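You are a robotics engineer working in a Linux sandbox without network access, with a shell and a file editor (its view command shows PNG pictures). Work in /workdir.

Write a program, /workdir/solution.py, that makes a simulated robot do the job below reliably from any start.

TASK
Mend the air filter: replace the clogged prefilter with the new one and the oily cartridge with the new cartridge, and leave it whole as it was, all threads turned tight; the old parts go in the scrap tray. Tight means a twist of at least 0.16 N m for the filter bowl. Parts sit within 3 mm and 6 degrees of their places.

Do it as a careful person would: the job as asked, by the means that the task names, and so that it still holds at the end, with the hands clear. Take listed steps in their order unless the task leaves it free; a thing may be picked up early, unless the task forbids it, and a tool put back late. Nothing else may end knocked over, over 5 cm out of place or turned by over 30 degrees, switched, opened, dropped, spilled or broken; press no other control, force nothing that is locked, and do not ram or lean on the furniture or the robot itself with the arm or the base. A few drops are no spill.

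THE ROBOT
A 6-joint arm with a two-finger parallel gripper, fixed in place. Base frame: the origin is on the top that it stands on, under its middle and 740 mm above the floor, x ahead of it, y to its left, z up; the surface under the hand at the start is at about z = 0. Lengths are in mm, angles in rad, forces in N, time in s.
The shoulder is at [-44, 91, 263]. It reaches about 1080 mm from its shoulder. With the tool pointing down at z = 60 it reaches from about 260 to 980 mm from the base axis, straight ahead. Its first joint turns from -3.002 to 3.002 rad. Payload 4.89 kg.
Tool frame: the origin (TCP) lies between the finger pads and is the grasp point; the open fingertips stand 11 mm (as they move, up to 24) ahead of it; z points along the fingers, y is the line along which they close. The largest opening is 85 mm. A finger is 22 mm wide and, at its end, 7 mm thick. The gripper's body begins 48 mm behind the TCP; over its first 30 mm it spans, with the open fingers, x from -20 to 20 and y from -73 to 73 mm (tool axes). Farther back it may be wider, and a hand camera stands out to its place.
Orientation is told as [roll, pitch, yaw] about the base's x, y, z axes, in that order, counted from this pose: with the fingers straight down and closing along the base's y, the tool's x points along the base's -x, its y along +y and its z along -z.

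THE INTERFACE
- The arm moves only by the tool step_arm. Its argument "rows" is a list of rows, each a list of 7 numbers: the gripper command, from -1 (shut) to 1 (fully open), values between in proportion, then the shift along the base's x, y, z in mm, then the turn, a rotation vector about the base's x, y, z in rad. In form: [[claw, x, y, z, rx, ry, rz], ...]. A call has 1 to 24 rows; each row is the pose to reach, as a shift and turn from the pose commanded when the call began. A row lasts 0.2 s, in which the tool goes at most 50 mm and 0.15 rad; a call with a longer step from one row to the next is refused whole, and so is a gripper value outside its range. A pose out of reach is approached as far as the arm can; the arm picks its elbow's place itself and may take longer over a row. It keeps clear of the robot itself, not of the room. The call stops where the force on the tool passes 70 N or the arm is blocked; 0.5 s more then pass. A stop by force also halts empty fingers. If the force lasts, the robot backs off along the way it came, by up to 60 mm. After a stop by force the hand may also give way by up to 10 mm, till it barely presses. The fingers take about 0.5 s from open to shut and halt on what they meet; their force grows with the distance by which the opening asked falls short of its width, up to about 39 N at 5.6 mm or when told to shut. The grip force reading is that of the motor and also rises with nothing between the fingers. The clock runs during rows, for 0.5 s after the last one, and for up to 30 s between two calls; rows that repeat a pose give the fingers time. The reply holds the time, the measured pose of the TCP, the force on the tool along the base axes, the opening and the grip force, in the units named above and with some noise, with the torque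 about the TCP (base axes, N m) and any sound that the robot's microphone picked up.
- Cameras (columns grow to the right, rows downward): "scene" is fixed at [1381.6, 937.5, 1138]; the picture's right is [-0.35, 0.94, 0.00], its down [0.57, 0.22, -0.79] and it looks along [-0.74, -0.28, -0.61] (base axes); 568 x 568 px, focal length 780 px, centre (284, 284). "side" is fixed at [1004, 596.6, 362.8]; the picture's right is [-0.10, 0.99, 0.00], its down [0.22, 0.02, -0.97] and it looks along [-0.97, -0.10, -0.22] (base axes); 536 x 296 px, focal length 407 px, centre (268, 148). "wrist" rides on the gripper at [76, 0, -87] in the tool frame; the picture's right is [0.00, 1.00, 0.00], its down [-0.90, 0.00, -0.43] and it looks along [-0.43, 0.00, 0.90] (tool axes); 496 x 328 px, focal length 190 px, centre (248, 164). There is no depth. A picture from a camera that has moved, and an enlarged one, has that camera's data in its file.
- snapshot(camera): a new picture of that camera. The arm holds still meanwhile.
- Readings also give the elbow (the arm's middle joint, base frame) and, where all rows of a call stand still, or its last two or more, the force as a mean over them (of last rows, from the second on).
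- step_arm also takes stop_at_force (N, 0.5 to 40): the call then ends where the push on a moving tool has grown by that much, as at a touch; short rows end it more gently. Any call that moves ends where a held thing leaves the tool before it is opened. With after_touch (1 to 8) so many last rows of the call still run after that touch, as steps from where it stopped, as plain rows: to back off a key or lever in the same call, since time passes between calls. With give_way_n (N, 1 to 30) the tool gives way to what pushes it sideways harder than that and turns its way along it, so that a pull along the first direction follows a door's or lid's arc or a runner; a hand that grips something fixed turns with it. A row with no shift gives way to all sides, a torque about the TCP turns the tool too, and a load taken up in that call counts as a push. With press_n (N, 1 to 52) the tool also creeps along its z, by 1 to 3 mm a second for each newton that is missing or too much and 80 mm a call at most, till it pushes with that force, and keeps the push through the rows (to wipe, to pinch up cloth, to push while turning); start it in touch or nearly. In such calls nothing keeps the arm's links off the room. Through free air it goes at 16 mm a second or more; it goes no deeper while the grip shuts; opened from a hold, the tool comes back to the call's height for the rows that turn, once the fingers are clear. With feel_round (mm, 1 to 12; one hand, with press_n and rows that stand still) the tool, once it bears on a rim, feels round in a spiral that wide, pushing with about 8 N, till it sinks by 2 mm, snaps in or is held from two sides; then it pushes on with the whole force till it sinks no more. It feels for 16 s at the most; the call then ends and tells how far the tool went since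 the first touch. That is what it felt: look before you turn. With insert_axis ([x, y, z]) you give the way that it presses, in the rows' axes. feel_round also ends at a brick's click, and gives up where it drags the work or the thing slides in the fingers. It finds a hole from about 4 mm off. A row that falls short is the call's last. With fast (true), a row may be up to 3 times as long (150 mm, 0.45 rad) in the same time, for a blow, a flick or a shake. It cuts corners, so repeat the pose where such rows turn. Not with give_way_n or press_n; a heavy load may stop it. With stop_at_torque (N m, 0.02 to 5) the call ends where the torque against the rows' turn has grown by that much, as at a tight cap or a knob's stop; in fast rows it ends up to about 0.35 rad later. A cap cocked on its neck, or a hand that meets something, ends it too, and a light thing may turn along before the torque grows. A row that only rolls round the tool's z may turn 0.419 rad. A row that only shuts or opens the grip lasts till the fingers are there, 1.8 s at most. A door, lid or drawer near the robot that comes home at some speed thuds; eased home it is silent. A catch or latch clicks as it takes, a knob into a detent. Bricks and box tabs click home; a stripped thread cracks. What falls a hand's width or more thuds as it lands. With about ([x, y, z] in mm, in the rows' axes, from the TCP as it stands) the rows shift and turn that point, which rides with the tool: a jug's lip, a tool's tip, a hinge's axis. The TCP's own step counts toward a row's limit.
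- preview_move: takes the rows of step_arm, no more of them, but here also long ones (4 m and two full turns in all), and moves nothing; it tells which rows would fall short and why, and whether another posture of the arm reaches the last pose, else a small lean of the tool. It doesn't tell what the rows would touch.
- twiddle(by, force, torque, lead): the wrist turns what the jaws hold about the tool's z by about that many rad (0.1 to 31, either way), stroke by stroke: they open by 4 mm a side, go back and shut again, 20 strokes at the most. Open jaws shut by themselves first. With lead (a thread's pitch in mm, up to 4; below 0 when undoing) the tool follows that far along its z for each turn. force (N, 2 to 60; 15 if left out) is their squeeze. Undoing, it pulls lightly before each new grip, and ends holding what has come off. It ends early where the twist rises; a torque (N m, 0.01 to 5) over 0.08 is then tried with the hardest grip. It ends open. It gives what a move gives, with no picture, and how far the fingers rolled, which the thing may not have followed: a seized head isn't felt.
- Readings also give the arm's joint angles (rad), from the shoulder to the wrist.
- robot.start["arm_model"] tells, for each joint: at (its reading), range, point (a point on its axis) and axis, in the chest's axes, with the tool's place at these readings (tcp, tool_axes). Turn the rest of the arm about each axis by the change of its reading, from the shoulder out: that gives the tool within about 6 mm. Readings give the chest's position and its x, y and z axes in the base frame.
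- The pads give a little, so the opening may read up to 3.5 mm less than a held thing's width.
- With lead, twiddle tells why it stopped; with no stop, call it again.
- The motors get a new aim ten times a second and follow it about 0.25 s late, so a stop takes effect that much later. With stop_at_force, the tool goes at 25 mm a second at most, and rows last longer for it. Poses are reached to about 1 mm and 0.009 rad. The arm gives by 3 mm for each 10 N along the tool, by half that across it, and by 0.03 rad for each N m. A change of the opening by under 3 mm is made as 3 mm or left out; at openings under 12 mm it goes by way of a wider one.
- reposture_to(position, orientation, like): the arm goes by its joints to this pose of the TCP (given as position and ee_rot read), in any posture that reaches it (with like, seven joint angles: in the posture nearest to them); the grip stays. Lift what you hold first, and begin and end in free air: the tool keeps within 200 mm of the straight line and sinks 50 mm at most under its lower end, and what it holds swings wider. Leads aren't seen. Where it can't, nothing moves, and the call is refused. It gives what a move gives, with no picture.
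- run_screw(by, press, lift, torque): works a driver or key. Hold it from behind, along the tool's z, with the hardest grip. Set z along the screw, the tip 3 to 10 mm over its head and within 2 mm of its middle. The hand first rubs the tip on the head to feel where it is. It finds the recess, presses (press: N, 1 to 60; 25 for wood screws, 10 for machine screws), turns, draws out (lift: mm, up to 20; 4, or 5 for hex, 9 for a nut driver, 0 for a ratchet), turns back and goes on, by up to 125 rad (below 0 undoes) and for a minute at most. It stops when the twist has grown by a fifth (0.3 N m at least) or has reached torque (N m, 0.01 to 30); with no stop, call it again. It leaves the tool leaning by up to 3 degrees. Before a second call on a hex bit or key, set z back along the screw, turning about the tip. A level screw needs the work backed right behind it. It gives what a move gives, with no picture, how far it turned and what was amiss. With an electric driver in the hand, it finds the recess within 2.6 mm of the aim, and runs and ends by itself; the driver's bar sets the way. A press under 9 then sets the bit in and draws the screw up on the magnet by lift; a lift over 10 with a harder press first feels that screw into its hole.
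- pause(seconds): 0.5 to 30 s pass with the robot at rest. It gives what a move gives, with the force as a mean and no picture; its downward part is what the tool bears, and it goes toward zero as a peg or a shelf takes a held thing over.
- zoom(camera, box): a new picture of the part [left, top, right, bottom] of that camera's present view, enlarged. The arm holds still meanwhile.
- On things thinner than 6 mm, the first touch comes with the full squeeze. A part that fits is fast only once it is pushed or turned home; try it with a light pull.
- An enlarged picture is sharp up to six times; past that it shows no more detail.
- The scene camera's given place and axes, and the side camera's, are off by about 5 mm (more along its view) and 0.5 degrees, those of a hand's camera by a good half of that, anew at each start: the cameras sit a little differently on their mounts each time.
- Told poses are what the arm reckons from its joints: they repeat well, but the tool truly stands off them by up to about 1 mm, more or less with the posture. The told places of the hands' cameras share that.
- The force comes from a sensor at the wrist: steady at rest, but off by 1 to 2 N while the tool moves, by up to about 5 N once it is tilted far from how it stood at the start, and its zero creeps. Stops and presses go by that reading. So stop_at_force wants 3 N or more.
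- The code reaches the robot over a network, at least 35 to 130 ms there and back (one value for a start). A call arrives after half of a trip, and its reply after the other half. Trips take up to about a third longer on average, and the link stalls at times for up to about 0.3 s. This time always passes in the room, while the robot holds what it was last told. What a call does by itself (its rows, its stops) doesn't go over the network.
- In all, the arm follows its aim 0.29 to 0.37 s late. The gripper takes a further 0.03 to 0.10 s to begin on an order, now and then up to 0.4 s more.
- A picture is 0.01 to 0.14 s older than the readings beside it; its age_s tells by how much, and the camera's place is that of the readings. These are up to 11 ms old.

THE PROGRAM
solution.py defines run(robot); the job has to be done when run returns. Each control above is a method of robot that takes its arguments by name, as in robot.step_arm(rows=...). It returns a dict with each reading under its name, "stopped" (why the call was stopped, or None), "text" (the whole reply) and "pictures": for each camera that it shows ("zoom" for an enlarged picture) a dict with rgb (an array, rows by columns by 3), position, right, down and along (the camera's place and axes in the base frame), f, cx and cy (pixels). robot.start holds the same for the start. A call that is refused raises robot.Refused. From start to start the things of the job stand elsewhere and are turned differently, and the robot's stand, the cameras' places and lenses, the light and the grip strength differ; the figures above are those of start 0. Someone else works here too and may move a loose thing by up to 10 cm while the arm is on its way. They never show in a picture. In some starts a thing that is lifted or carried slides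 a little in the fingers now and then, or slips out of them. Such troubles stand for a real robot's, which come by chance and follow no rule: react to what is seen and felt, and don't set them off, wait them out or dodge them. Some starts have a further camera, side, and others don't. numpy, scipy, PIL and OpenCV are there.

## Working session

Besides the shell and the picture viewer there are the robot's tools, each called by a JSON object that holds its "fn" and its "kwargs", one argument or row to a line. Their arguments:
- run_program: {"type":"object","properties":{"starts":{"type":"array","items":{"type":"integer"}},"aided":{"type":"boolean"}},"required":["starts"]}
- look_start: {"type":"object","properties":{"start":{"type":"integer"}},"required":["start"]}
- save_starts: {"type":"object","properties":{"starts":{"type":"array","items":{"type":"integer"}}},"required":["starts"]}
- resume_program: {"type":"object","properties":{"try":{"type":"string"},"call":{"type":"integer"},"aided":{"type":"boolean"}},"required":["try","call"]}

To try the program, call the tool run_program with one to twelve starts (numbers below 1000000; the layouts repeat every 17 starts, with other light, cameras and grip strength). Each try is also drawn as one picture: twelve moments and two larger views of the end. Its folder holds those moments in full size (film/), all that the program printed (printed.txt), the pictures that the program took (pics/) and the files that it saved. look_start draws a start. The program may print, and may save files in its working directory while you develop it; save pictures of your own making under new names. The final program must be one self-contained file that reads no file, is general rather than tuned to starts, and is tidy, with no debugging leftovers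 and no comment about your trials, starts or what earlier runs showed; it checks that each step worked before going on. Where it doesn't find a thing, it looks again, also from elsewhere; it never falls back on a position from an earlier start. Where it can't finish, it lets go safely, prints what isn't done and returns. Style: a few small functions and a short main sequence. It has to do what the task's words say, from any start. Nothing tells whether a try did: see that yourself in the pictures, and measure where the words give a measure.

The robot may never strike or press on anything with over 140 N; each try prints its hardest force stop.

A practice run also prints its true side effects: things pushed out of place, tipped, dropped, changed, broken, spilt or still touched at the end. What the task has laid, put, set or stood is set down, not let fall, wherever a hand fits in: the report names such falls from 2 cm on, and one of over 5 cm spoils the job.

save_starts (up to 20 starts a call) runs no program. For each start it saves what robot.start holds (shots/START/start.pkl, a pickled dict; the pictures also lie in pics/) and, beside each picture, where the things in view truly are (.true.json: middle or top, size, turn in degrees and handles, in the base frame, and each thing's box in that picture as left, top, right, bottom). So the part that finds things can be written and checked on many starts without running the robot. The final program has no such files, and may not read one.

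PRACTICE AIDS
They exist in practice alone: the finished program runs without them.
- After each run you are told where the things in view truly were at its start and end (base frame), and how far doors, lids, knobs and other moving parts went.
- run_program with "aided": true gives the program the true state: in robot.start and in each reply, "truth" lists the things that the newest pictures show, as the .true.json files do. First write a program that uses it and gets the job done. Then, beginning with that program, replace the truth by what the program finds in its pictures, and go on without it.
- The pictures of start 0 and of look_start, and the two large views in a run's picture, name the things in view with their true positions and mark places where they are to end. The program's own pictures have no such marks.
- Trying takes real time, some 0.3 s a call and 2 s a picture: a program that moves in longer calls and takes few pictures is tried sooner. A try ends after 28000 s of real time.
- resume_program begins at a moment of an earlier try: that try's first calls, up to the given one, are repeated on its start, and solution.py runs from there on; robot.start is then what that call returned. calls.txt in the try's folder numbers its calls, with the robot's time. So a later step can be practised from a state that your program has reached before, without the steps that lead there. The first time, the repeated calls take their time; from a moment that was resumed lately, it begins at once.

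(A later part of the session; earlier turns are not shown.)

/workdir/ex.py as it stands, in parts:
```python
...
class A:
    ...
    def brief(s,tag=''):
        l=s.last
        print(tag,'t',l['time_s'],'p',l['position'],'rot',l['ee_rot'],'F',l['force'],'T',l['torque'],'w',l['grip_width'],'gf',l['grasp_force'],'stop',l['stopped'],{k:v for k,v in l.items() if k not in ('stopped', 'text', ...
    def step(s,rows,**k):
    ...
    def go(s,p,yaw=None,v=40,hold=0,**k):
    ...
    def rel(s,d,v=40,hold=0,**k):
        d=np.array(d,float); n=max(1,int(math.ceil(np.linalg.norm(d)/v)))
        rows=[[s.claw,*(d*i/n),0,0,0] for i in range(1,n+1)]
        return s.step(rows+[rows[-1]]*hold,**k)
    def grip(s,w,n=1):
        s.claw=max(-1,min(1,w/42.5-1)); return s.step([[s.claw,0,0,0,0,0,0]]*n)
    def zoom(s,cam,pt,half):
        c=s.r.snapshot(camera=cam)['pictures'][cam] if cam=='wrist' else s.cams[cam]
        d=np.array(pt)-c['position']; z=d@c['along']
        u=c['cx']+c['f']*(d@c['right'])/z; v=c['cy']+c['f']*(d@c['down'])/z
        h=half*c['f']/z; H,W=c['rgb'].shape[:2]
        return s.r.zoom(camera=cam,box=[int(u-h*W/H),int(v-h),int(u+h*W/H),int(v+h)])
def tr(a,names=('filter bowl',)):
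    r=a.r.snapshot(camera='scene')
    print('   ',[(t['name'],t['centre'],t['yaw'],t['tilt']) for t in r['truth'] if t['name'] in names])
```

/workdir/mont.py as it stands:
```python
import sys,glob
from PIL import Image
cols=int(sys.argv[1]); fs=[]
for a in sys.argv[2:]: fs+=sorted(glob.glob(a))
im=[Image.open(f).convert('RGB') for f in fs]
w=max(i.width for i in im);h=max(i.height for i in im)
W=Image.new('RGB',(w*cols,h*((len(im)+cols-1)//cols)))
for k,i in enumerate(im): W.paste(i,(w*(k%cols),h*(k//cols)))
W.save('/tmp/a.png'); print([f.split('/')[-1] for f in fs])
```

View /tmp/a.png

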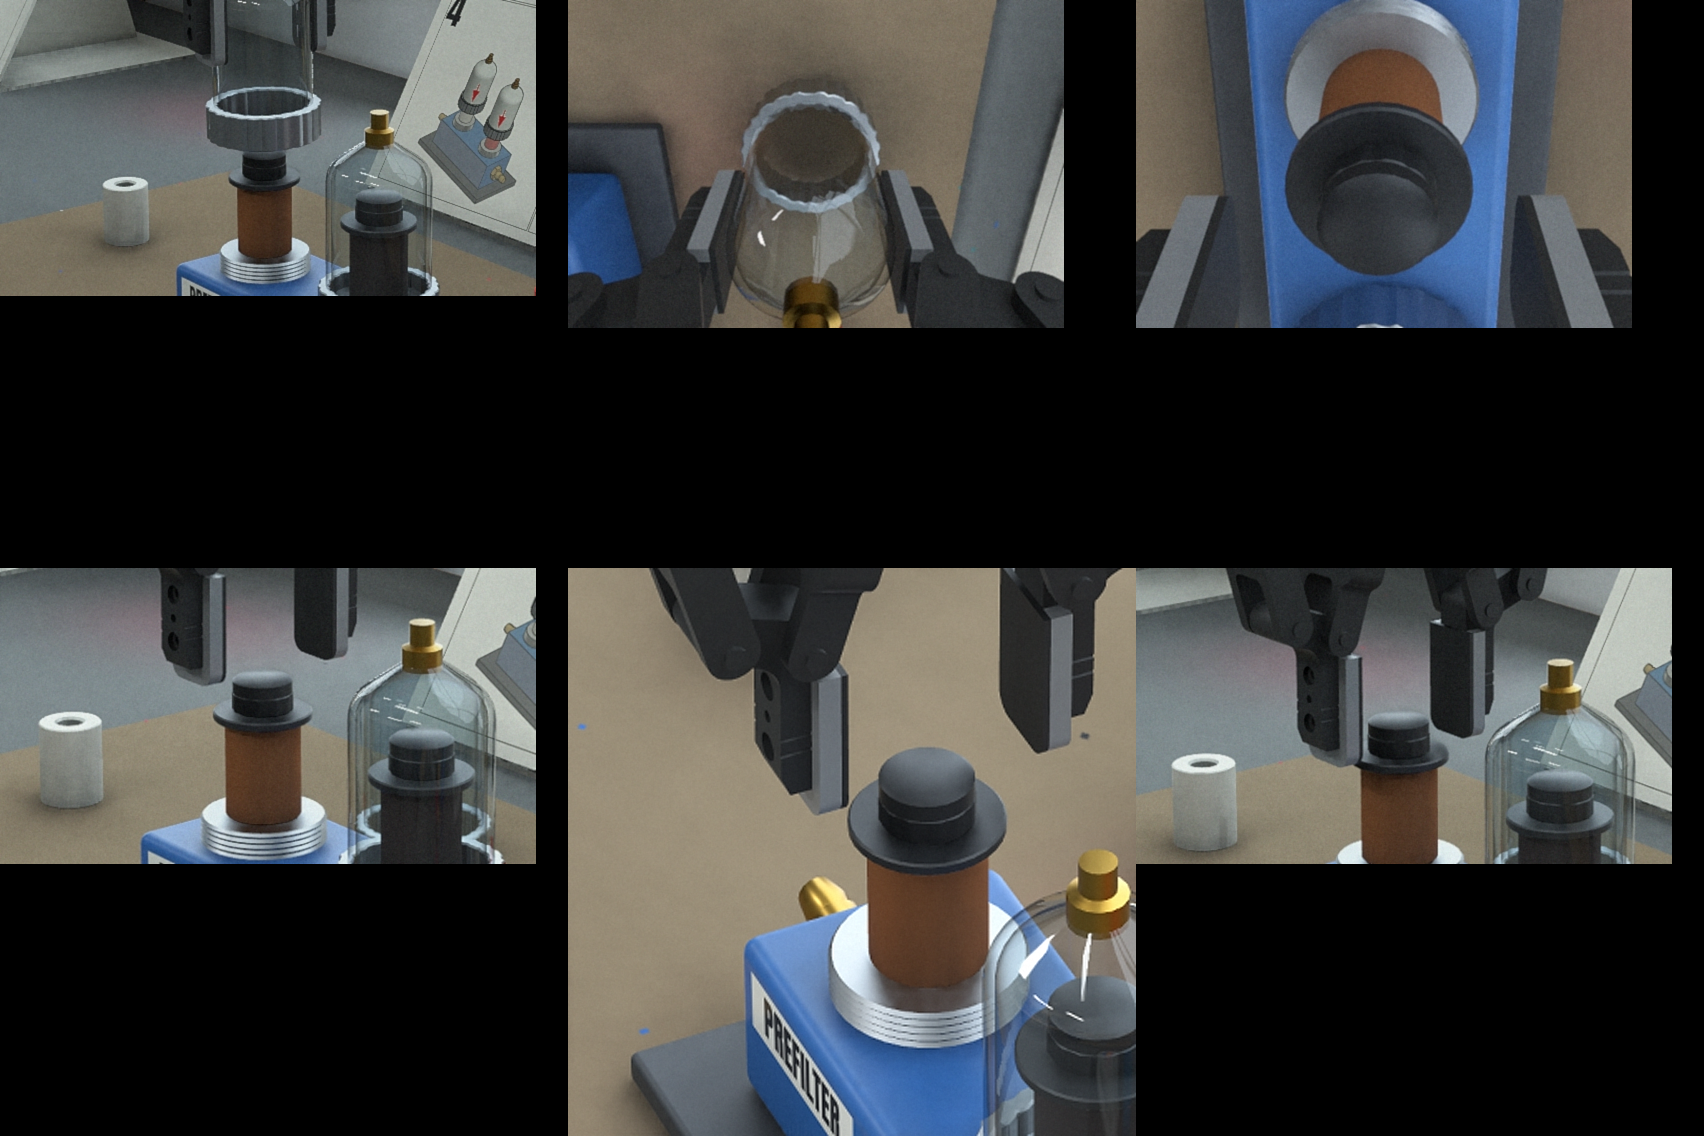

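```bash
cd /workdir; cat > solution.py <<'E'
import sys,pickle; sys.path.insert(0,'/workdir')
from ex import *
def run(robot):
    a=A(robot,45/42.5-1); a.cams=pickle.load(open('/workdir/shots/0/start.pkl','rb'))['pictures']
    P=np.array([173.3,474.3,0]); yaw=math.radians(45)
    U=np.array([1,1,0])/2**.5; V=np.array([-1,1,0])/2**.5; B=np.array([171,536,0.])
    N=('baffle','clogged prefilter','filter head','new prefilter')
    for i in range(4): a.rel([0,0,0]); a.brief('still')
    for i in range(3): a.last=robot.pause(seconds=0.5); a.brief('pause')
    for i in range(6): a.go(P+[0,0,127],yaw,hold=1); a.brief('fix')
    a.grip(0); a.brief('shut'); a.zoom('side',P+[0,0,110],40)
    for i in range(8):
        a.rel([0,0,2.5],v=1.3); a.brief('pull')
        print([l for l in a.last['text'].split('\n') if 'sound' in l or 'hear' in l])
    tr(a,N); a.zoom('side',P+[0,0,110],40)
    a.go(P+[0,0,190],yaw); 
    a.zoom('wrist',P+[0,0,99],30); a.zoom('scene',P+[0,0,110],45)
    S=B+U*-20+V*45
    a.go(S+[0,0,190],yaw); a.go(S+[0,0,45],yaw)
    a.rel([0,0,-20],v=2,stop_at_force=4); a.brief('touch')
    a.grip(45); tr(a,N)
    a.go(S+[0,0,190],yaw); a.go(P+[0,0,190],yaw); a.go(P+[0,0,104],yaw,hold=1); a.brief()
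    a.grip(0); a.brief('shut')
    for i in range(4):
        a.rel([0,0,3],v=1.5); a.brief('pull')
    a.rel([0,0,45],v=10); a.brief(); tr(a,N)
    a.zoom('side',P+[0,0,100],50); a.zoom('scene',P+[0,0,90],45); a.zoom('wrist',P+[0,0,110],45)
E
```

```text
(no output)
```

{"fn": "resume_program", "kwargs": {
  "try": "005_start0",
  "call": 33,
  "aided": true
}}

```text
start 0: the program ran to its end; ended at 175 s after 48 calls; force stops 0; side effects: f old0 is still touched; picture: runs/006_start0/film.png
truly, at the start (base frame, mm): new prefilter middle [1.0, 368.0, 23.0], turned -68.0 degrees; new cartridge middle [146.0, 616.0, 23.0], turned -91.0 degrees; baffle middle [173.0, 474.0, 107.0], turned 45.0 degrees; filter bowl middle [173.0, 474.0, 104.0], turned 45.0 degrees; baffle middle [233.0, 534.0, 107.0], turned 45.0 degrees; filter bowl middle [233.0, 534.0, 104.0], turned 45.0 degrees; clogged prefilter middle [173.0, 474.0, 82.0], turned 45.0 degrees; oily cartridge middle [233.0, 534.0, 82.0], turned 45.0 degrees; f scrap top [277.0, 734.0, 10.0], turned 45.0 degrees; filter head middle [203.0, 504.0, 57.0], turned 45.0 degrees; air filter board middle [171.0, 536.0, 3.0], turned 45.0 degrees
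truly, at the end (base frame, mm): new prefilter middle [1.0, 368.0, 23.0], turned -68.0 degrees; new cartridge middle [146.0, 616.0, 23.0], turned -91.0 degrees; baffle middle [125.0, 553.0, 13.0], turned 45.0 degrees; filter bowl middle [58.0, 520.0, 54.0], turned -134.0 degrees; baffle middle [232.0, 534.0, 107.0], turned 45.0 degrees; filter bowl middle [232.0, 534.0, 104.0], turned 45.0 degrees; clogged prefilter middle [173.0, 474.0, 139.0], turned 45.0 degrees; oily cartridge middle [232.0, 534.0, 82.0], turned 45.0 degrees; f scrap top [277.0, 734.0, 10.0], turned 45.0 degrees; filter head middle [203.0, 504.0, 57.0], turned 45.0 degrees; air filter board middle [171.0, 536.0, 3.0], turned 45.0 degrees; scrap tray middle [277.0, 734.0, 20.0], turned 45.0 degrees; air filter leaflet middle [-41.0, 712.0, 133.0], turned 45.0 degrees
5.0, 0), ('baffle', [232.0, 534.0, 107.0], 45.0, 0), ('clogged prefilter', [173.0, 474.0, 82.0], 45.0, 0), ('filter head', [203.0, 504.0, 57.0], 45.0, 0)]
touch t 161.3 p [124.8, 553.2, 33.9] rot [-0.002, -0.003, 0.783] F [-0.2, 0.2, 1.1] T [-0.01, -0.01, 0.03] w 20.7 gf 38.4 stop stopped in row 8: the force on the tool changed by as much as was asked; the commanded pose now lies on the row's line, as far along as the tool got {"joints allow a turn about the tool's z of": [2.618, -3.491], 'stopped in row 8': "the force on the tool changed by as much as was asked; the commanded pose now lies on the row's line, as far along as the tool got"}
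    [('new prefilter', [1.0, 368.0, 23.0], -68.0, 0), ('baffle', [125.0, 553.0, 13.0], 45.0, 0), ('baffle', [232.0, 534.0, 107.0], 45.0, 0), ('clogged prefilter', [173.0, 474.0, 82.0], 45.0, 0), ('filter head', [203.0, 504.0, 57.0], 45.0, 0)]
 t 167.0 p [173.8, 473.7, 104.0] rot [0.002, 0.004, 0.786] F [-0.7, -0.3, 0.3] T [0.04, -0.1, 0.05] w 44.7 gf 0.1 stop None {"joints allow a turn about the tool's z of": [2.793, -3.316]}
shut t 168.2 p [173.2, 473.7, 104.3] rot [0.002, 0.002, 0.783] F [0.0, 0.4, 0.5] T [0.02, -0.02, 0.04] w 26.1 gf 38.6 stop None {'mean force': [-0.14, 0.3, 0.89], "joints allow a turn about the tool's z of": [2.793, -3.316]}
pull t 169.3 p [173.0, 473.8, 106.9] rot [0.002, 0.002, 0.783] F [-0.4, -0.1, 0.0] T [0.02, -0.04, 0.03] w 26.1 gf 39.0 stop None {"joints allow a turn about the tool's z of": [2.793, -3.316]}
pull t 170.5 p [173.0, 473.8, 109.8] rot [0.002, 0.002, 0.783] F [0.1, 0.0, -0.3] T [0.0, 0.01, 0.05] w 26.1 gf 38.2 stop None {"joints allow a turn about the tool's z of": [2.793, -3.316]}
pull t 171.7 p [172.9, 473.8, 113.4] rot [0.0, 0.002, 0.783] F [-0.4, 0.2, -0.3] T [0.0, -0.06, 0.04] w 26.1 gf 38.8 stop None {"joints allow a turn about the tool's z of": [2.793, -3.316]}
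pull t 172.8 p [172.9, 473.9, 115.8] rot [0.002, 0.002, 0.783] F [-0.2, 0.3, 0.2] T [-0.03, 0.0, 0.06] w 26.1 gf 38.7 stop None {"joints allow a turn about the tool's z of": [2.793, -3.316]}
 t 174.6 p [173.2, 474.0, 161.5] rot [0.002, 0.002, 0.783] F [-0.3, -0.3, 0.3] T [0.05, -0.03, 0.03] w 26.1 gf 39.0 stop None {"joints allow a turn about the tool's z of": [2.793, -3.316]}
    [('new prefilter', [1.0, 368.0, 23.0], -68.0, 0), ('baffle', [125.0, 553.0, 13.0], 45.0, 0), ('baffle', [232.0, 534.0, 107.0], 45.0, 0), ('clogged prefilter', [173.0, 474.0, 139.0], 45.0, 0), ('filter head', [203.0, 504.0, 57.0], 45.0, 0)]
```

```bash
cd /workdir; sed -i 's/,{k:v for k,v in l.items() if k not in (/,{k:v for k,v in l.items() if not k.startswith(("joints","stopped")) and k not in (/' ex.py; cut -c1-150 runs/006_start0/printed.txt | head -34; python3 mont.py 3 'runs/006_start0/pics/*zoom.png'; tail -8 runs/006_start0/calls.txt
```

```text
still t 130.5 p [173.3, 474.3, 126.1] rot [0.0, -0.002, 0.789] F [-0.6, 0.3, 0.6] T [-0.07, -0.08, 0.05] w 44.7 gf 0.0 stop None {'mean force': [-0.66
still t 131.5 p [173.3, 474.3, 126.1] rot [0.0, -0.002, 0.789] F [-0.7, 0.1, 0.7] T [-0.03, -0.09, 0.04] w 44.7 gf 0.1 stop None {'mean force': [-0.64
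still t 132.4 p [173.3, 474.3, 126.1] rot [0.0, -0.002, 0.789] F [-0.8, 0.3, 0.7] T [-0.06, -0.1, 0.05] w 44.7 gf 0.1 stop None {'mean force': [-0.61,
still t 133.4 p [173.3, 474.3, 126.1] rot [0.0, -0.002, 0.789] F [-0.4, 0.1, 0.8] T [-0.04, -0.05, 0.04] w 44.7 gf 0.0 stop None {'mean force': [-0.63
pause t 134.5 p [173.3, 474.3, 126.1] rot [0.0, -0.002, 0.789] F [-0.9, 0.2, 0.8] T [-0.05, -0.1, 0.06] w 44.7 gf 0.0 stop None {'mean force': [-0.62,
pause t 135.5 p [173.3, 474.3, 126.1] rot [0.0, -0.002, 0.789] F [-0.5, 0.2, 0.8] T [-0.05, -0.06, 0.05] w 44.7 gf 0.1 stop None {'mean force': [-0.61
pause t 136.6 p [173.3, 474.3, 126.1] rot [0.0, -0.002, 0.789] F [-0.5, 0.0, 0.8] T [-0.04, -0.07, 0.05] w 44.7 gf 0.0 stop None {'mean force': [-0.65
fix t 137.7 p [173.3, 474.3, 126.1] rot [0.0, -0.002, 0.789] F [-0.8, 0.1, 0.8] T [-0.03, -0.1, 0.04] w 44.7 gf 0.0 stop None {"joints allow a turn ab
fix t 138.9 p [173.0, 474.4, 128.1] rot [0.005, 0.005, 0.78] F [-0.7, 0.6, 0.4] T [-0.09, -0.08, 0.03] w 44.7 gf 0.0 stop None {"joints allow a turn a
fix t 140.1 p [173.0, 474.3, 126.8] rot [0.0, -0.002, 0.789] F [-0.5, 0.3, 0.3] T [-0.05, -0.05, 0.03] w 44.7 gf 0.1 stop None {"joints allow a turn a
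fix t 141.2 p [173.8, 474.8, 126.8] rot [0.0, -0.002, 0.78] F [-0.3, -0.1, -0.1] T [0.01, -0.03, 0.02] w 44.7 gf 0.1 stop None {"joints allow a turn a
fix t 142.4 p [173.4, 473.4, 126.8] rot [0.0, -0.002, 0.789] F [-0.2, 0.3, 0.6] T [-0.02, -0.04, 0.03] w 44.7 gf 0.0 stop None {"joints allow a turn a
fix t 143.5 p [172.9, 474.4, 126.6] rot [0.0, -0.002, 0.789] F [-0.3, -0.3, 0.2] T [0.07, -0.04, 0.02] w 44.7 gf 0.1 stop None {"joints allow a turn a
shut t 145.4 p [173.1, 474.4, 126.9] rot [0.0, 0.005, 0.784] F [-0.5, 0.1, 0.4] T [-0.01, -0.06, 0.04] w 20.7 gf 38.5 stop None {'mean force': [-0.41,
pull t 146.6 p [173.1, 474.4, 126.9] rot [0.0, 0.005, 0.784] F [0.3, 1.7, -8.6] T [0.01, -0.07, 0.04] w 20.7 gf 38.3 stop None {"joints allow a turn a
[]
pull t 147.8 p [173.2, 474.3, 132.0] rot [-0.002, 0.005, 0.784] F [-0.8, 0.0, 0.0] T [0.02, -0.1, 0.05] w 20.7 gf 38.9 stop None {"joints allow a turn
['heard: pop']
pull t 148.9 p [173.2, 474.6, 134.7] rot [-0.002, 0.005, 0.784] F [-0.2, 0.6, -0.1] T [-0.08, -0.01, 0.02] w 20.7 gf 38.8 stop None {"joints allow a t
[]
pull t 150.1 p [173.1, 474.2, 137.3] rot [-0.002, 0.005, 0.784] F [-0.4, 0.3, 0.4] T [-0.03, -0.04, 0.04] w 20.7 gf 38.3 stop None {"joints allow a tu
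[]
pull t 151.2 p [173.4, 474.3, 139.3] rot [-0.002, 0.005, 0.784] F [-0.3, -0.4, 0.4] T [0.06, -0.03, 0.03] w 20.7 gf 39.1 stop None {"joints allow a tu
[]
pull t 152.4 p [173.3, 474.2, 142.0] rot [-0.002, 0.005, 0.784] F [0.1, 0.2, -0.1] T [-0.03, 0.01, 0.03] w 20.7 gf 38.6 stop None {"joints allow a tur
[]
pull t 153.6 p [173.5, 474.5, 144.7] rot [-0.002, 0.005, 0.784] F [-0.3, -0.1, -0.1] T [0.01, -0.03, 0.03] w 20.7 gf 38.7 stop None {"joints allow a t
[]
pull t 154.7 p [173.2, 474.5, 147.2] rot [-0.002, 0.005, 0.784] F [-0.5, 0.1, 0.1] T [0.0, -0.05, 0.03] w 20.7 gf 38.8 stop None {"joints allow a turn
[]
    [('new prefilter', [1.0, 368.0, 23.0], -68.0, 0), ('baffle', [173.0, 474.0, 127.0], 45.0, 0), ('baffle', [232.0, 534.0, 107.0], 45.0, 0), ('clogge
touch t 161.3 p [124.8, 553.2, 33.9] rot [-0.002, -0.003, 0.783] F [-0.2, 0.2, 1.1] T [-0.01, -0.01, 0.03] w 20.7 gf 38.4 stop stopped in row 8: the f
    [('new prefilter', [1.0, 368.0, 23.0], -68.0, 0), ('baffle', [125.0, 553.0, 13.0], 45.0, 0), ('baffle', [232.0, 534.0, 107.0], 45.0, 0), ('clogged
 t 167.0 p [173.8, 473.7, 104.0] rot [0.002, 0.004, 0.786] F [-0.7, -0.3, 0.3] T [0.04, -0.1, 0.05] w 44.7 gf 0.1 stop None {"joints allow a turn abou
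['059_zoom.png', '070_zoom.png', '073_zoom.png', '074_zoom.png', '091_zoom.png', '092_zoom.png', '094_zoom.png']
74 171.7 s step_arm
75 172.8 s step_arm
76 174.6 s step_arm
77 174.6 s snapshot
78 174.7 s zoom
79 174.8 s zoom
80 174.9 s snapshot
81 174.9 s zoom
```

View /tmp/a.png

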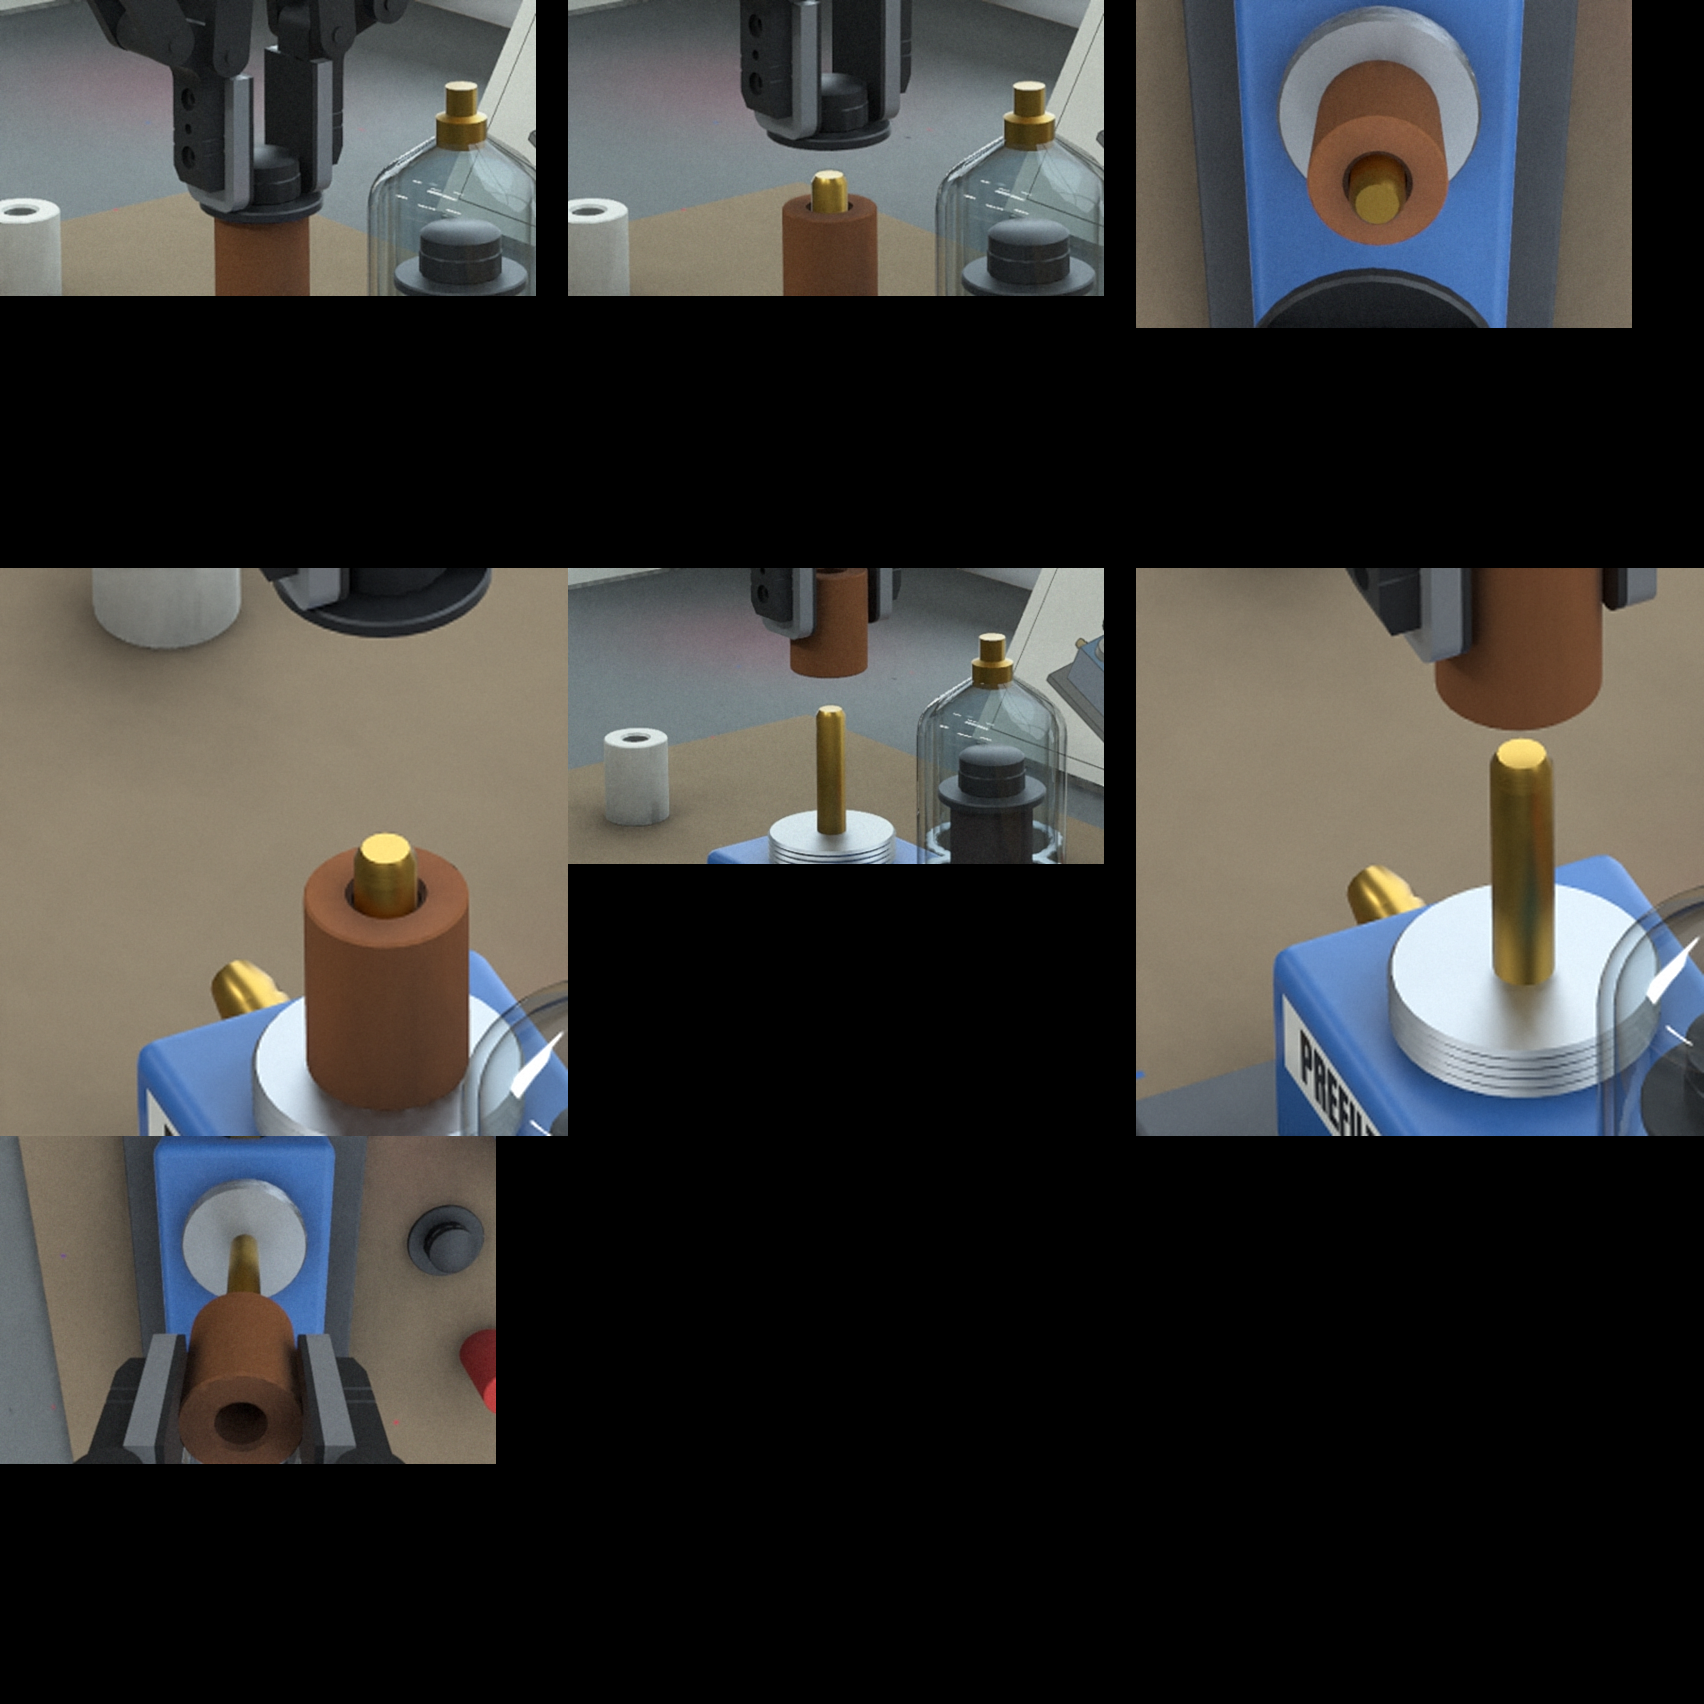

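```bash
cd /workdir; cat > solution.py <<'E'
import sys,pickle; sys.path.insert(0,'/workdir')
from ex import *
def run(robot):
    a=A(robot,-1); a.cams=pickle.load(open('/workdir/shots/0/start.pkl','rb'))['pictures']
    P=np.array([173.3,474.3,0]); yaw=math.radians(45)
    U=np.array([1,1,0])/2**.5; V=np.array([-1,1,0])/2**.5; B=np.array([171,536,0.])
    N=('baffle','clogged prefilter','filter head','new prefilter')
    T=B+U*195+V*65
    a.go(P+[0,0,205],yaw); a.go(T+[0,0,205],yaw); a.go(T+[0,0,56],yaw)
    a.rel([0,0,-20],v=2,stop_at_force=4); a.brief('touch'); a.grip(40); a.zoom('wrist',T+[0,0,20],70)
    a.go(T+[0,0,205],yaw)
    S=np.array([1,368,0.]); a.go(S+[0,0,205],yaw); a.grip(55); a.go(S+[0,0,100],yaw); a.zoom('wrist',S+[0,0,30],30); a.go(S+[0,0,45],yaw); a.grip(0); a.brief('shut')
    a.go(S+[0,0,165],yaw); a.go(P+[0,0,165],yaw); a.go(P+[0,0,152],yaw); a.brief()
    a.zoom('wrist',P+[0,0,120],35)
    a.rel([0,0,-48],v=2.5,stop_at_force=5); a.brief('ins')
    a.rel([0,0,-6],v=1,stop_at_force=5); a.brief('ins')
    a.grip(45); tr(a,N); a.go(P+[0,0,180],yaw)
    S=np.array([125,553,0.]); a.go(S+[0,0,180],yaw); a.go(S+[0,0,90],yaw); a.zoom('wrist',S+[0,0,13],30); a.go(S+[0,0,34],yaw); a.grip(0); a.brief('shut')
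    a.go(S+[0,0,170],yaw); a.go(P+[0,0,170],yaw); a.go(P+[0,0,140],yaw); a.brief()
    a.rel([0,0,-14],v=1,stop_at_force=4); a.brief('baf')
    for i in range(8):
        a.rel([0,0,-1.5],v=1.5); a.brief('push')
        if a.last['force'][2]>30: break
    tr(a,N)
E
```

```text
(no output)
```

{"fn": "resume_program", "kwargs": {
  "try": "006_start0",
  "call": 76,
  "aided": true
}}

```text
start 0: the program ran to its end; ended at 226 s after 44 calls; force stops 0; side effects: f baffle0 is still touched; picture: runs/007_start0/film.png
truly, at the start (base frame, mm): new prefilter middle [1.0, 368.0, 23.0], turned -68.0 degrees; new cartridge middle [146.0, 616.0, 23.0], turned -91.0 degrees; baffle middle [173.0, 474.0, 107.0], turned 45.0 degrees; filter bowl middle [173.0, 474.0, 104.0], turned 45.0 degrees; baffle middle [233.0, 534.0, 107.0], turned 45.0 degrees; filter bowl middle [233.0, 534.0, 104.0], turned 45.0 degrees; clogged prefilter middle [173.0, 474.0, 82.0], turned 45.0 degrees; oily cartridge middle [233.0, 534.0, 82.0], turned 45.0 degrees; f scrap top [277.0, 734.0, 10.0], turned 45.0 degrees; filter head middle [203.0, 504.0, 57.0], turned 45.0 degrees; air filter board middle [171.0, 536.0, 3.0], turned 45.0 degrees
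truly, at the end (base frame, mm): new prefilter middle [173.0, 474.0, 82.0], turned -68.0 degrees; new cartridge middle [146.0, 616.0, 23.0], turned -91.0 degrees; baffle middle [173.0, 475.0, 107.0], turned 45.0 degrees; filter bowl middle [58.0, 520.0, 54.0], turned -134.0 degrees; baffle middle [233.0, 534.0, 107.0], turned 45.0 degrees; filter bowl middle [233.0, 534.0, 104.0], turned 45.0 degrees; clogged prefilter middle [263.0, 720.0, 27.0], turned 46.0 degrees; oily cartridge middle [233.0, 534.0, 82.0], turned 45.0 degrees; f scrap top [277.0, 734.0, 10.0], turned 45.0 degrees; filter head middle [203.0, 504.0, 57.0], turned 45.0 degrees; air filter board middle [171.0, 536.0, 3.0], turned 45.0 degrees; scrap tray middle [277.0, 734.0, 20.0], turned 45.0 degrees; air filter leaflet middle [-41.0, 712.0, 133.0], turned 45.0 degrees
0, 0.785] F [-0.3, -0.3, 1.3] T [0.04, -0.05, 0.04] w 24.0 gf 39.1 stop None {}
ins t 203.1 p [172.9, 474.5, 103.9] rot [-0.002, 0.0, 0.785] F [0.0, 0.3, 0.7] T [0.02, -0.05, 0.04] w 24.0 gf 39.1 stop stopped in row 4: the force on the tool changed by as much as was asked; the commanded pose now lies on the row's line, as far along as the tool got {}
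    [('new prefilter', [173.0, 474.0, 82.0], -68.0, 0), ('baffle', [125.0, 553.0, 13.0], 45.0, 0), ('baffle', [232.0, 534.0, 107.0], 45.0, 0), ('clogged prefilter', [263.0, 720.0, 27.0], 46.0, 0), ('filter head', [203.0, 504.0, 57.0], 45.0, 0)]
shut t 210.7 p [125.2, 553.1, 33.7] rot [-0.002, 0.0, 0.785] F [-0.3, 0.1, 0.7] T [0.0, -0.03, 0.03] w 20.7 gf 38.8 stop None {'mean force': [-0.36, 0.05, 0.75]}
 t 214.6 p [172.9, 474.4, 140.4] rot [0.005, 0.003, 0.786] F [-0.6, 0.3, 0.0] T [-0.05, -0.07, 0.05] w 20.7 gf 38.8 stop None {}
baf t 218.1 p [173.5, 474.6, 128.4] rot [0.005, 0.003, 0.786] F [-0.1, 0.1, 1.1] T [-0.01, 0.0, 0.05] w 20.7 gf 38.8 stop stopped in row 14: the force on the tool changed by as much as was asked; the commanded pose now lies on the row's line, as far along as the tool got {}
push t 219.0 p [173.6, 474.7, 128.3] rot [0.005, 0.003, 0.786] F [-0.4, -0.1, 3.2] T [-0.01, -0.05, 0.05] w 20.7 gf 38.5 stop None {}
push t 220.0 p [173.7, 474.9, 128.2] rot [0.005, 0.003, 0.786] F [-1.0, -1.3, 8.5] T [-0.06, -0.06, 0.04] w 20.7 gf 38.6 stop None {}
push t 220.9 p [173.7, 474.9, 128.1] rot [0.005, 0.003, 0.786] F [-1.4, -2.3, 11.4] T [-0.07, -0.03, 0.04] w 20.7 gf 38.8 stop None {}
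push t 221.9 p [173.7, 474.9, 128.1] rot [0.005, 0.003, 0.786] F [-2.2, -3.8, 16.7] T [-0.12, -0.01, 0.05] w 20.7 gf 38.5 stop None {}
push t 222.9 p [173.8, 475.0, 128.0] rot [0.005, 0.003, 0.786] F [-2.7, -4.6, 19.0] T [-0.11, -0.02, 0.04] w 20.7 gf 39.3 stop None {}
push t 223.8 p [173.2, 474.6, 127.0] rot [0.004, 0.002, 0.786] F [-3.1, -5.8, 21.1] T [-0.1, -0.08, 0.04] w 20.7 gf 38.4 stop None {'heard': 'snap'}
push t 224.8 p [173.3, 474.6, 127.0] rot [0.005, 0.002, 0.786] F [-3.3, -5.8, 24.5] T [-0.15, -0.02, 0.06] w 20.7 gf 39.0 stop None {}
push t 225.7 p [173.4, 474.7, 127.0] rot [0.005, 0.002, 0.786] F [-4.0, -7.3, 29.7] T [-0.16, 0.0, 0.05] w 20.7 gf 39.0 stop None {}
    [('new prefilter', [173.0, 474.0, 82.0], -68.0, 0), ('baffle', [173.0, 475.0, 107.0], 45.0, 0), ('baffle', [233.0, 534.0, 107.0], 45.0, 0), ('clogged prefilter', [263.0, 720.0, 27.0], 46.0, 0), ('filter head', [203.0, 504.0, 57.0], 45.0, 0)]
```

```bash
cd /workdir; cut -c1-170 runs/007_start0/printed.txt | head -6; python3 mont.py 2 'runs/007_start0/pics/*zoom.png'; tail -12 runs/007_start0/calls.txt | tr '\n' ';'; ls runs
```

```text
touch t 181.3 p [263.2, 720.0, 49.4] rot [0.0, 0.0, 0.792] F [-0.6, 0.0, 1.2] T [0.05, -0.07, 0.03] w 26.1 gf 39.0 stop stopped in row 6: the force on the tool changed by
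shut t 192.3 p [0.6, 368.9, 45.0] rot [0.002, -0.004, 0.783] F [0.1, 0.0, 0.0] T [0.0, 0.01, 0.03] w 24.0 gf 38.8 stop None {'mean force': [-0.27, -0.42, 0.88]}
 t 196.8 p [173.3, 474.3, 151.8] rot [-0.002, 0.0, 0.785] F [-0.4, 0.1, 0.1] T [0.0, -0.02, 0.06] w 24.0 gf 38.7 stop None {}
ins t 201.7 p [172.9, 474.5, 103.9] rot [-0.002, 0.0, 0.785] F [-0.3, -0.3, 1.3] T [0.04, -0.05, 0.04] w 24.0 gf 39.1 stop None {}
ins t 203.1 p [172.9, 474.5, 103.9] rot [-0.002, 0.0, 0.785] F [0.0, 0.3, 0.7] T [0.02, -0.05, 0.04] w 24.0 gf 39.1 stop stopped in row 4: the force on the tool changed b
    [('new prefilter', [173.0, 474.0, 82.0], -68.0, 0), ('baffle', [125.0, 553.0, 13.0], 45.0, 0), ('baffle', [232.0, 534.0, 107.0], 45.0, 0), ('clogged prefilter', [263.
['099_zoom.png', '105_zoom.png', '113_zoom.png', '123_zoom.png']
109 213.6 s step_arm;110 214.6 s step_arm;111 218.1 s step_arm;112 219.0 s step_arm;113 220.0 s step_arm;114 220.9 s step_arm;115 221.9 s step_arm;116 222.9 s step_arm;117 223.8 s step_arm;118 224.8 s step_arm;119 225.7 s step_arm;120 225.8 s snapshot;002_start0
003_start0
004_start0
005_start0
006_start0
007_start0
```

View /tmp/a.png

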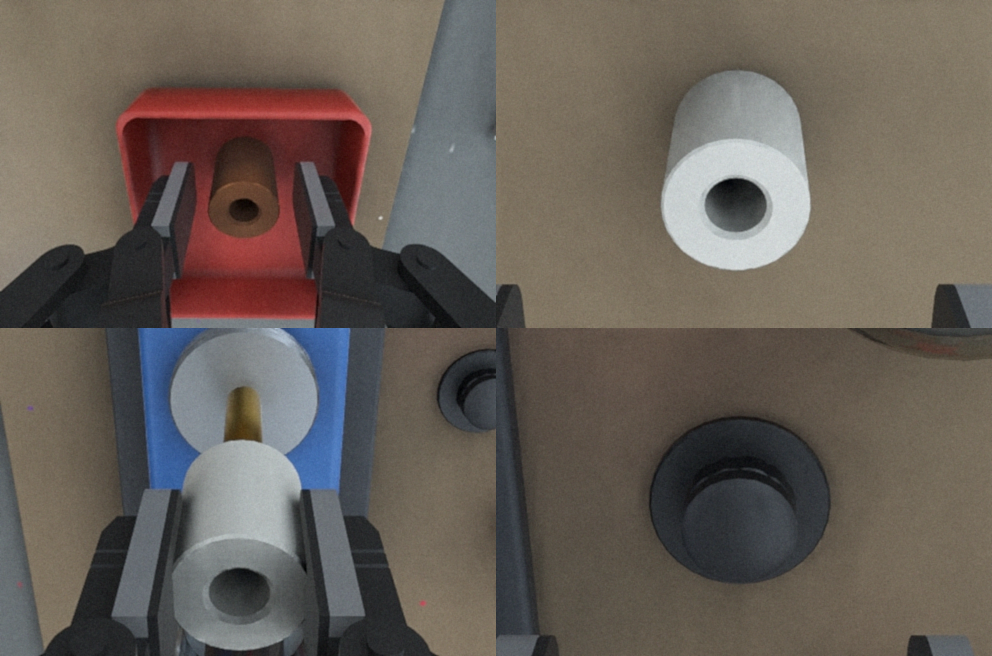

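```bash
cd /workdir; cat > solution.py <<'E'
import sys,pickle; sys.path.insert(0,'/workdir')
from ex import *
def run(robot):
    a=A(robot,-1); a.cams=pickle.load(open('/workdir/shots/0/start.pkl','rb'))['pictures']
    P=np.array([173.3,474.3,0]); yaw=math.radians(45)
    N=('filter bowl','filter head')
    a.rel([0,0,9],v=3); a.brief('relax'); a.grip(45); a.go(P+[0,0,200],yaw); a.grip(66)
    S=np.array([57.7,520.3,0.]); a.go(S+[0,0,200],yaw); a.go(S+[0,0,140],yaw); a.zoom('wrist',S+[0,0,60],50); a.go(S+[0,0,65],yaw); a.grip(0); a.brief('shut')
    a.go(S+[0,0,185],yaw); a.go(P+[0,0,185],yaw); a.go(P+[0,0,135],yaw,v=10); a.brief(); a.zoom('wrist',P+[0,0,90],50)
    a.rel([0,0,-18],v=1,stop_at_force=4); a.brief('touch'); tr(a,N)
    for i in range(3):
        a.last=robot.twiddle(by=25,force=30,lead=2,torque=0.3); a.brief('tw'); tr(a,N)
        if a.last['stopped']: break
    a.zoom('side',P+[0,0,100],60)
E
```

```text
(no output)
```

{"fn": "resume_program", "kwargs": {
  "try": "007_start0",
  "call": 119,
  "aided": true
}}

```text
start 0: the program ran to its end; ended at 323 s after 20 calls; force stops 0; side effects: none; picture: runs/008_start0/film.png
truly, at the start (base frame, mm): new prefilter middle [1.0, 368.0, 23.0], turned -68.0 degrees; new cartridge middle [146.0, 616.0, 23.0], turned -91.0 degrees; baffle middle [173.0, 474.0, 107.0], turned 45.0 degrees; filter bowl middle [173.0, 474.0, 104.0], turned 45.0 degrees; baffle middle [233.0, 534.0, 107.0], turned 45.0 degrees; filter bowl middle [233.0, 534.0, 104.0], turned 45.0 degrees; clogged prefilter middle [173.0, 474.0, 82.0], turned 45.0 degrees; oily cartridge middle [233.0, 534.0, 82.0], turned 45.0 degrees; f scrap top [277.0, 734.0, 10.0], turned 45.0 degrees; filter head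 middle [203.0, 504.0, 57.0], turned 45.0 degrees; air filter board middle [171.0, 536.0, 3.0], turned 45.0 degrees
truly, at the end (base frame, mm): new prefilter middle [172.0, 474.0, 82.0], turned -69.0 degrees; new cartridge middle [146.0, 616.0, 23.0], turned -91.0 degrees; baffle middle [172.0, 474.0, 107.0], turned 44.0 degrees; filter bowl middle [172.0, 474.0, 104.0], turned 45.0 degrees; baffle middle [233.0, 533.0, 107.0], turned 44.0 degrees; filter bowl middle [233.0, 533.0, 104.0], turned 44.0 degrees; clogged prefilter middle [263.0, 720.0, 27.0], turned 46.0 degrees; oily cartridge middle [232.0, 533.0, 82.0], turned 44.0 degrees; f scrap top [277.0, 734.0, 10.0], turned 45.0 degrees; filter head middle [202.0, 503.0, 57.0], turned 44.0 degrees; air filter board middle [171.0, 536.0, 3.0], turned 45.0 degrees; scrap tray middle [277.0, 734.0, 20.0], turned 45.0 degrees; air filter leaflet middle [-41.0, 712.0, 133.0], turned 45.0 degrees
relax t 227.1 p [173.7, 474.5, 126.8] rot [0.005, 0.003, 0.785] F [-1.0, -1.3, 6.0] T [0.0, -0.07, 0.03] w 20.7 gf 38.6 stop None {}
shut t 237.0 p [58.0, 520.7, 65.5] rot [0.0, 0.0, 0.784] F [0.3, -0.1, 3.0] T [0.02, 0.07, 0.02] w 46.5 gf 38.4 stop None {'mean force': [-0.26, -0.5, 2.57]}
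 t 241.9 p [172.4, 474.7, 134.4] rot [-0.002, 0.0, 0.784] F [0.3, -0.4, -0.4] T [0.06, 0.07, 0.05] w 46.5 gf 38.3 stop None {}
touch t 246.0 p [172.9, 474.5, 120.5] rot [-0.002, 0.0, 0.784] F [0.2, -0.7, 0.4] T [-0.02, -0.01, 0.04] w 46.5 gf 38.7 stop stopped in row 16: the force on the tool changed by as much as was asked; the commanded pose now lies on the row's line, as far along as the tool got {}
    [('filter bowl', [173.0, 474.0, 109.0], -134.0, 0), ('filter bowl', [232.0, 534.0, 104.0], 45.0, 0), ('filter head', [202.0, 504.0, 57.0], 45.0, 0)]
tw t 322.4 p [173.3, 474.8, 116.3] rot [0.004, -0.002, 0.546] F [0.1, -0.2, 0.1] T [0.04, 0.02, 0.04] w 67.5 gf 0.1 stop the twist at the wrist rose to the torque asked for {'mean force': [0.08, -0.2, 0.18], 'fingers rolled': 15.446, 'strokes': 8}
    [('filter bowl', [172.0, 474.0, 104.0], 45.0, 0), ('filter bowl', [233.0, 533.0, 104.0], 44.0, 0), ('filter head', [202.0, 503.0, 57.0], 44.0, 0)]
```

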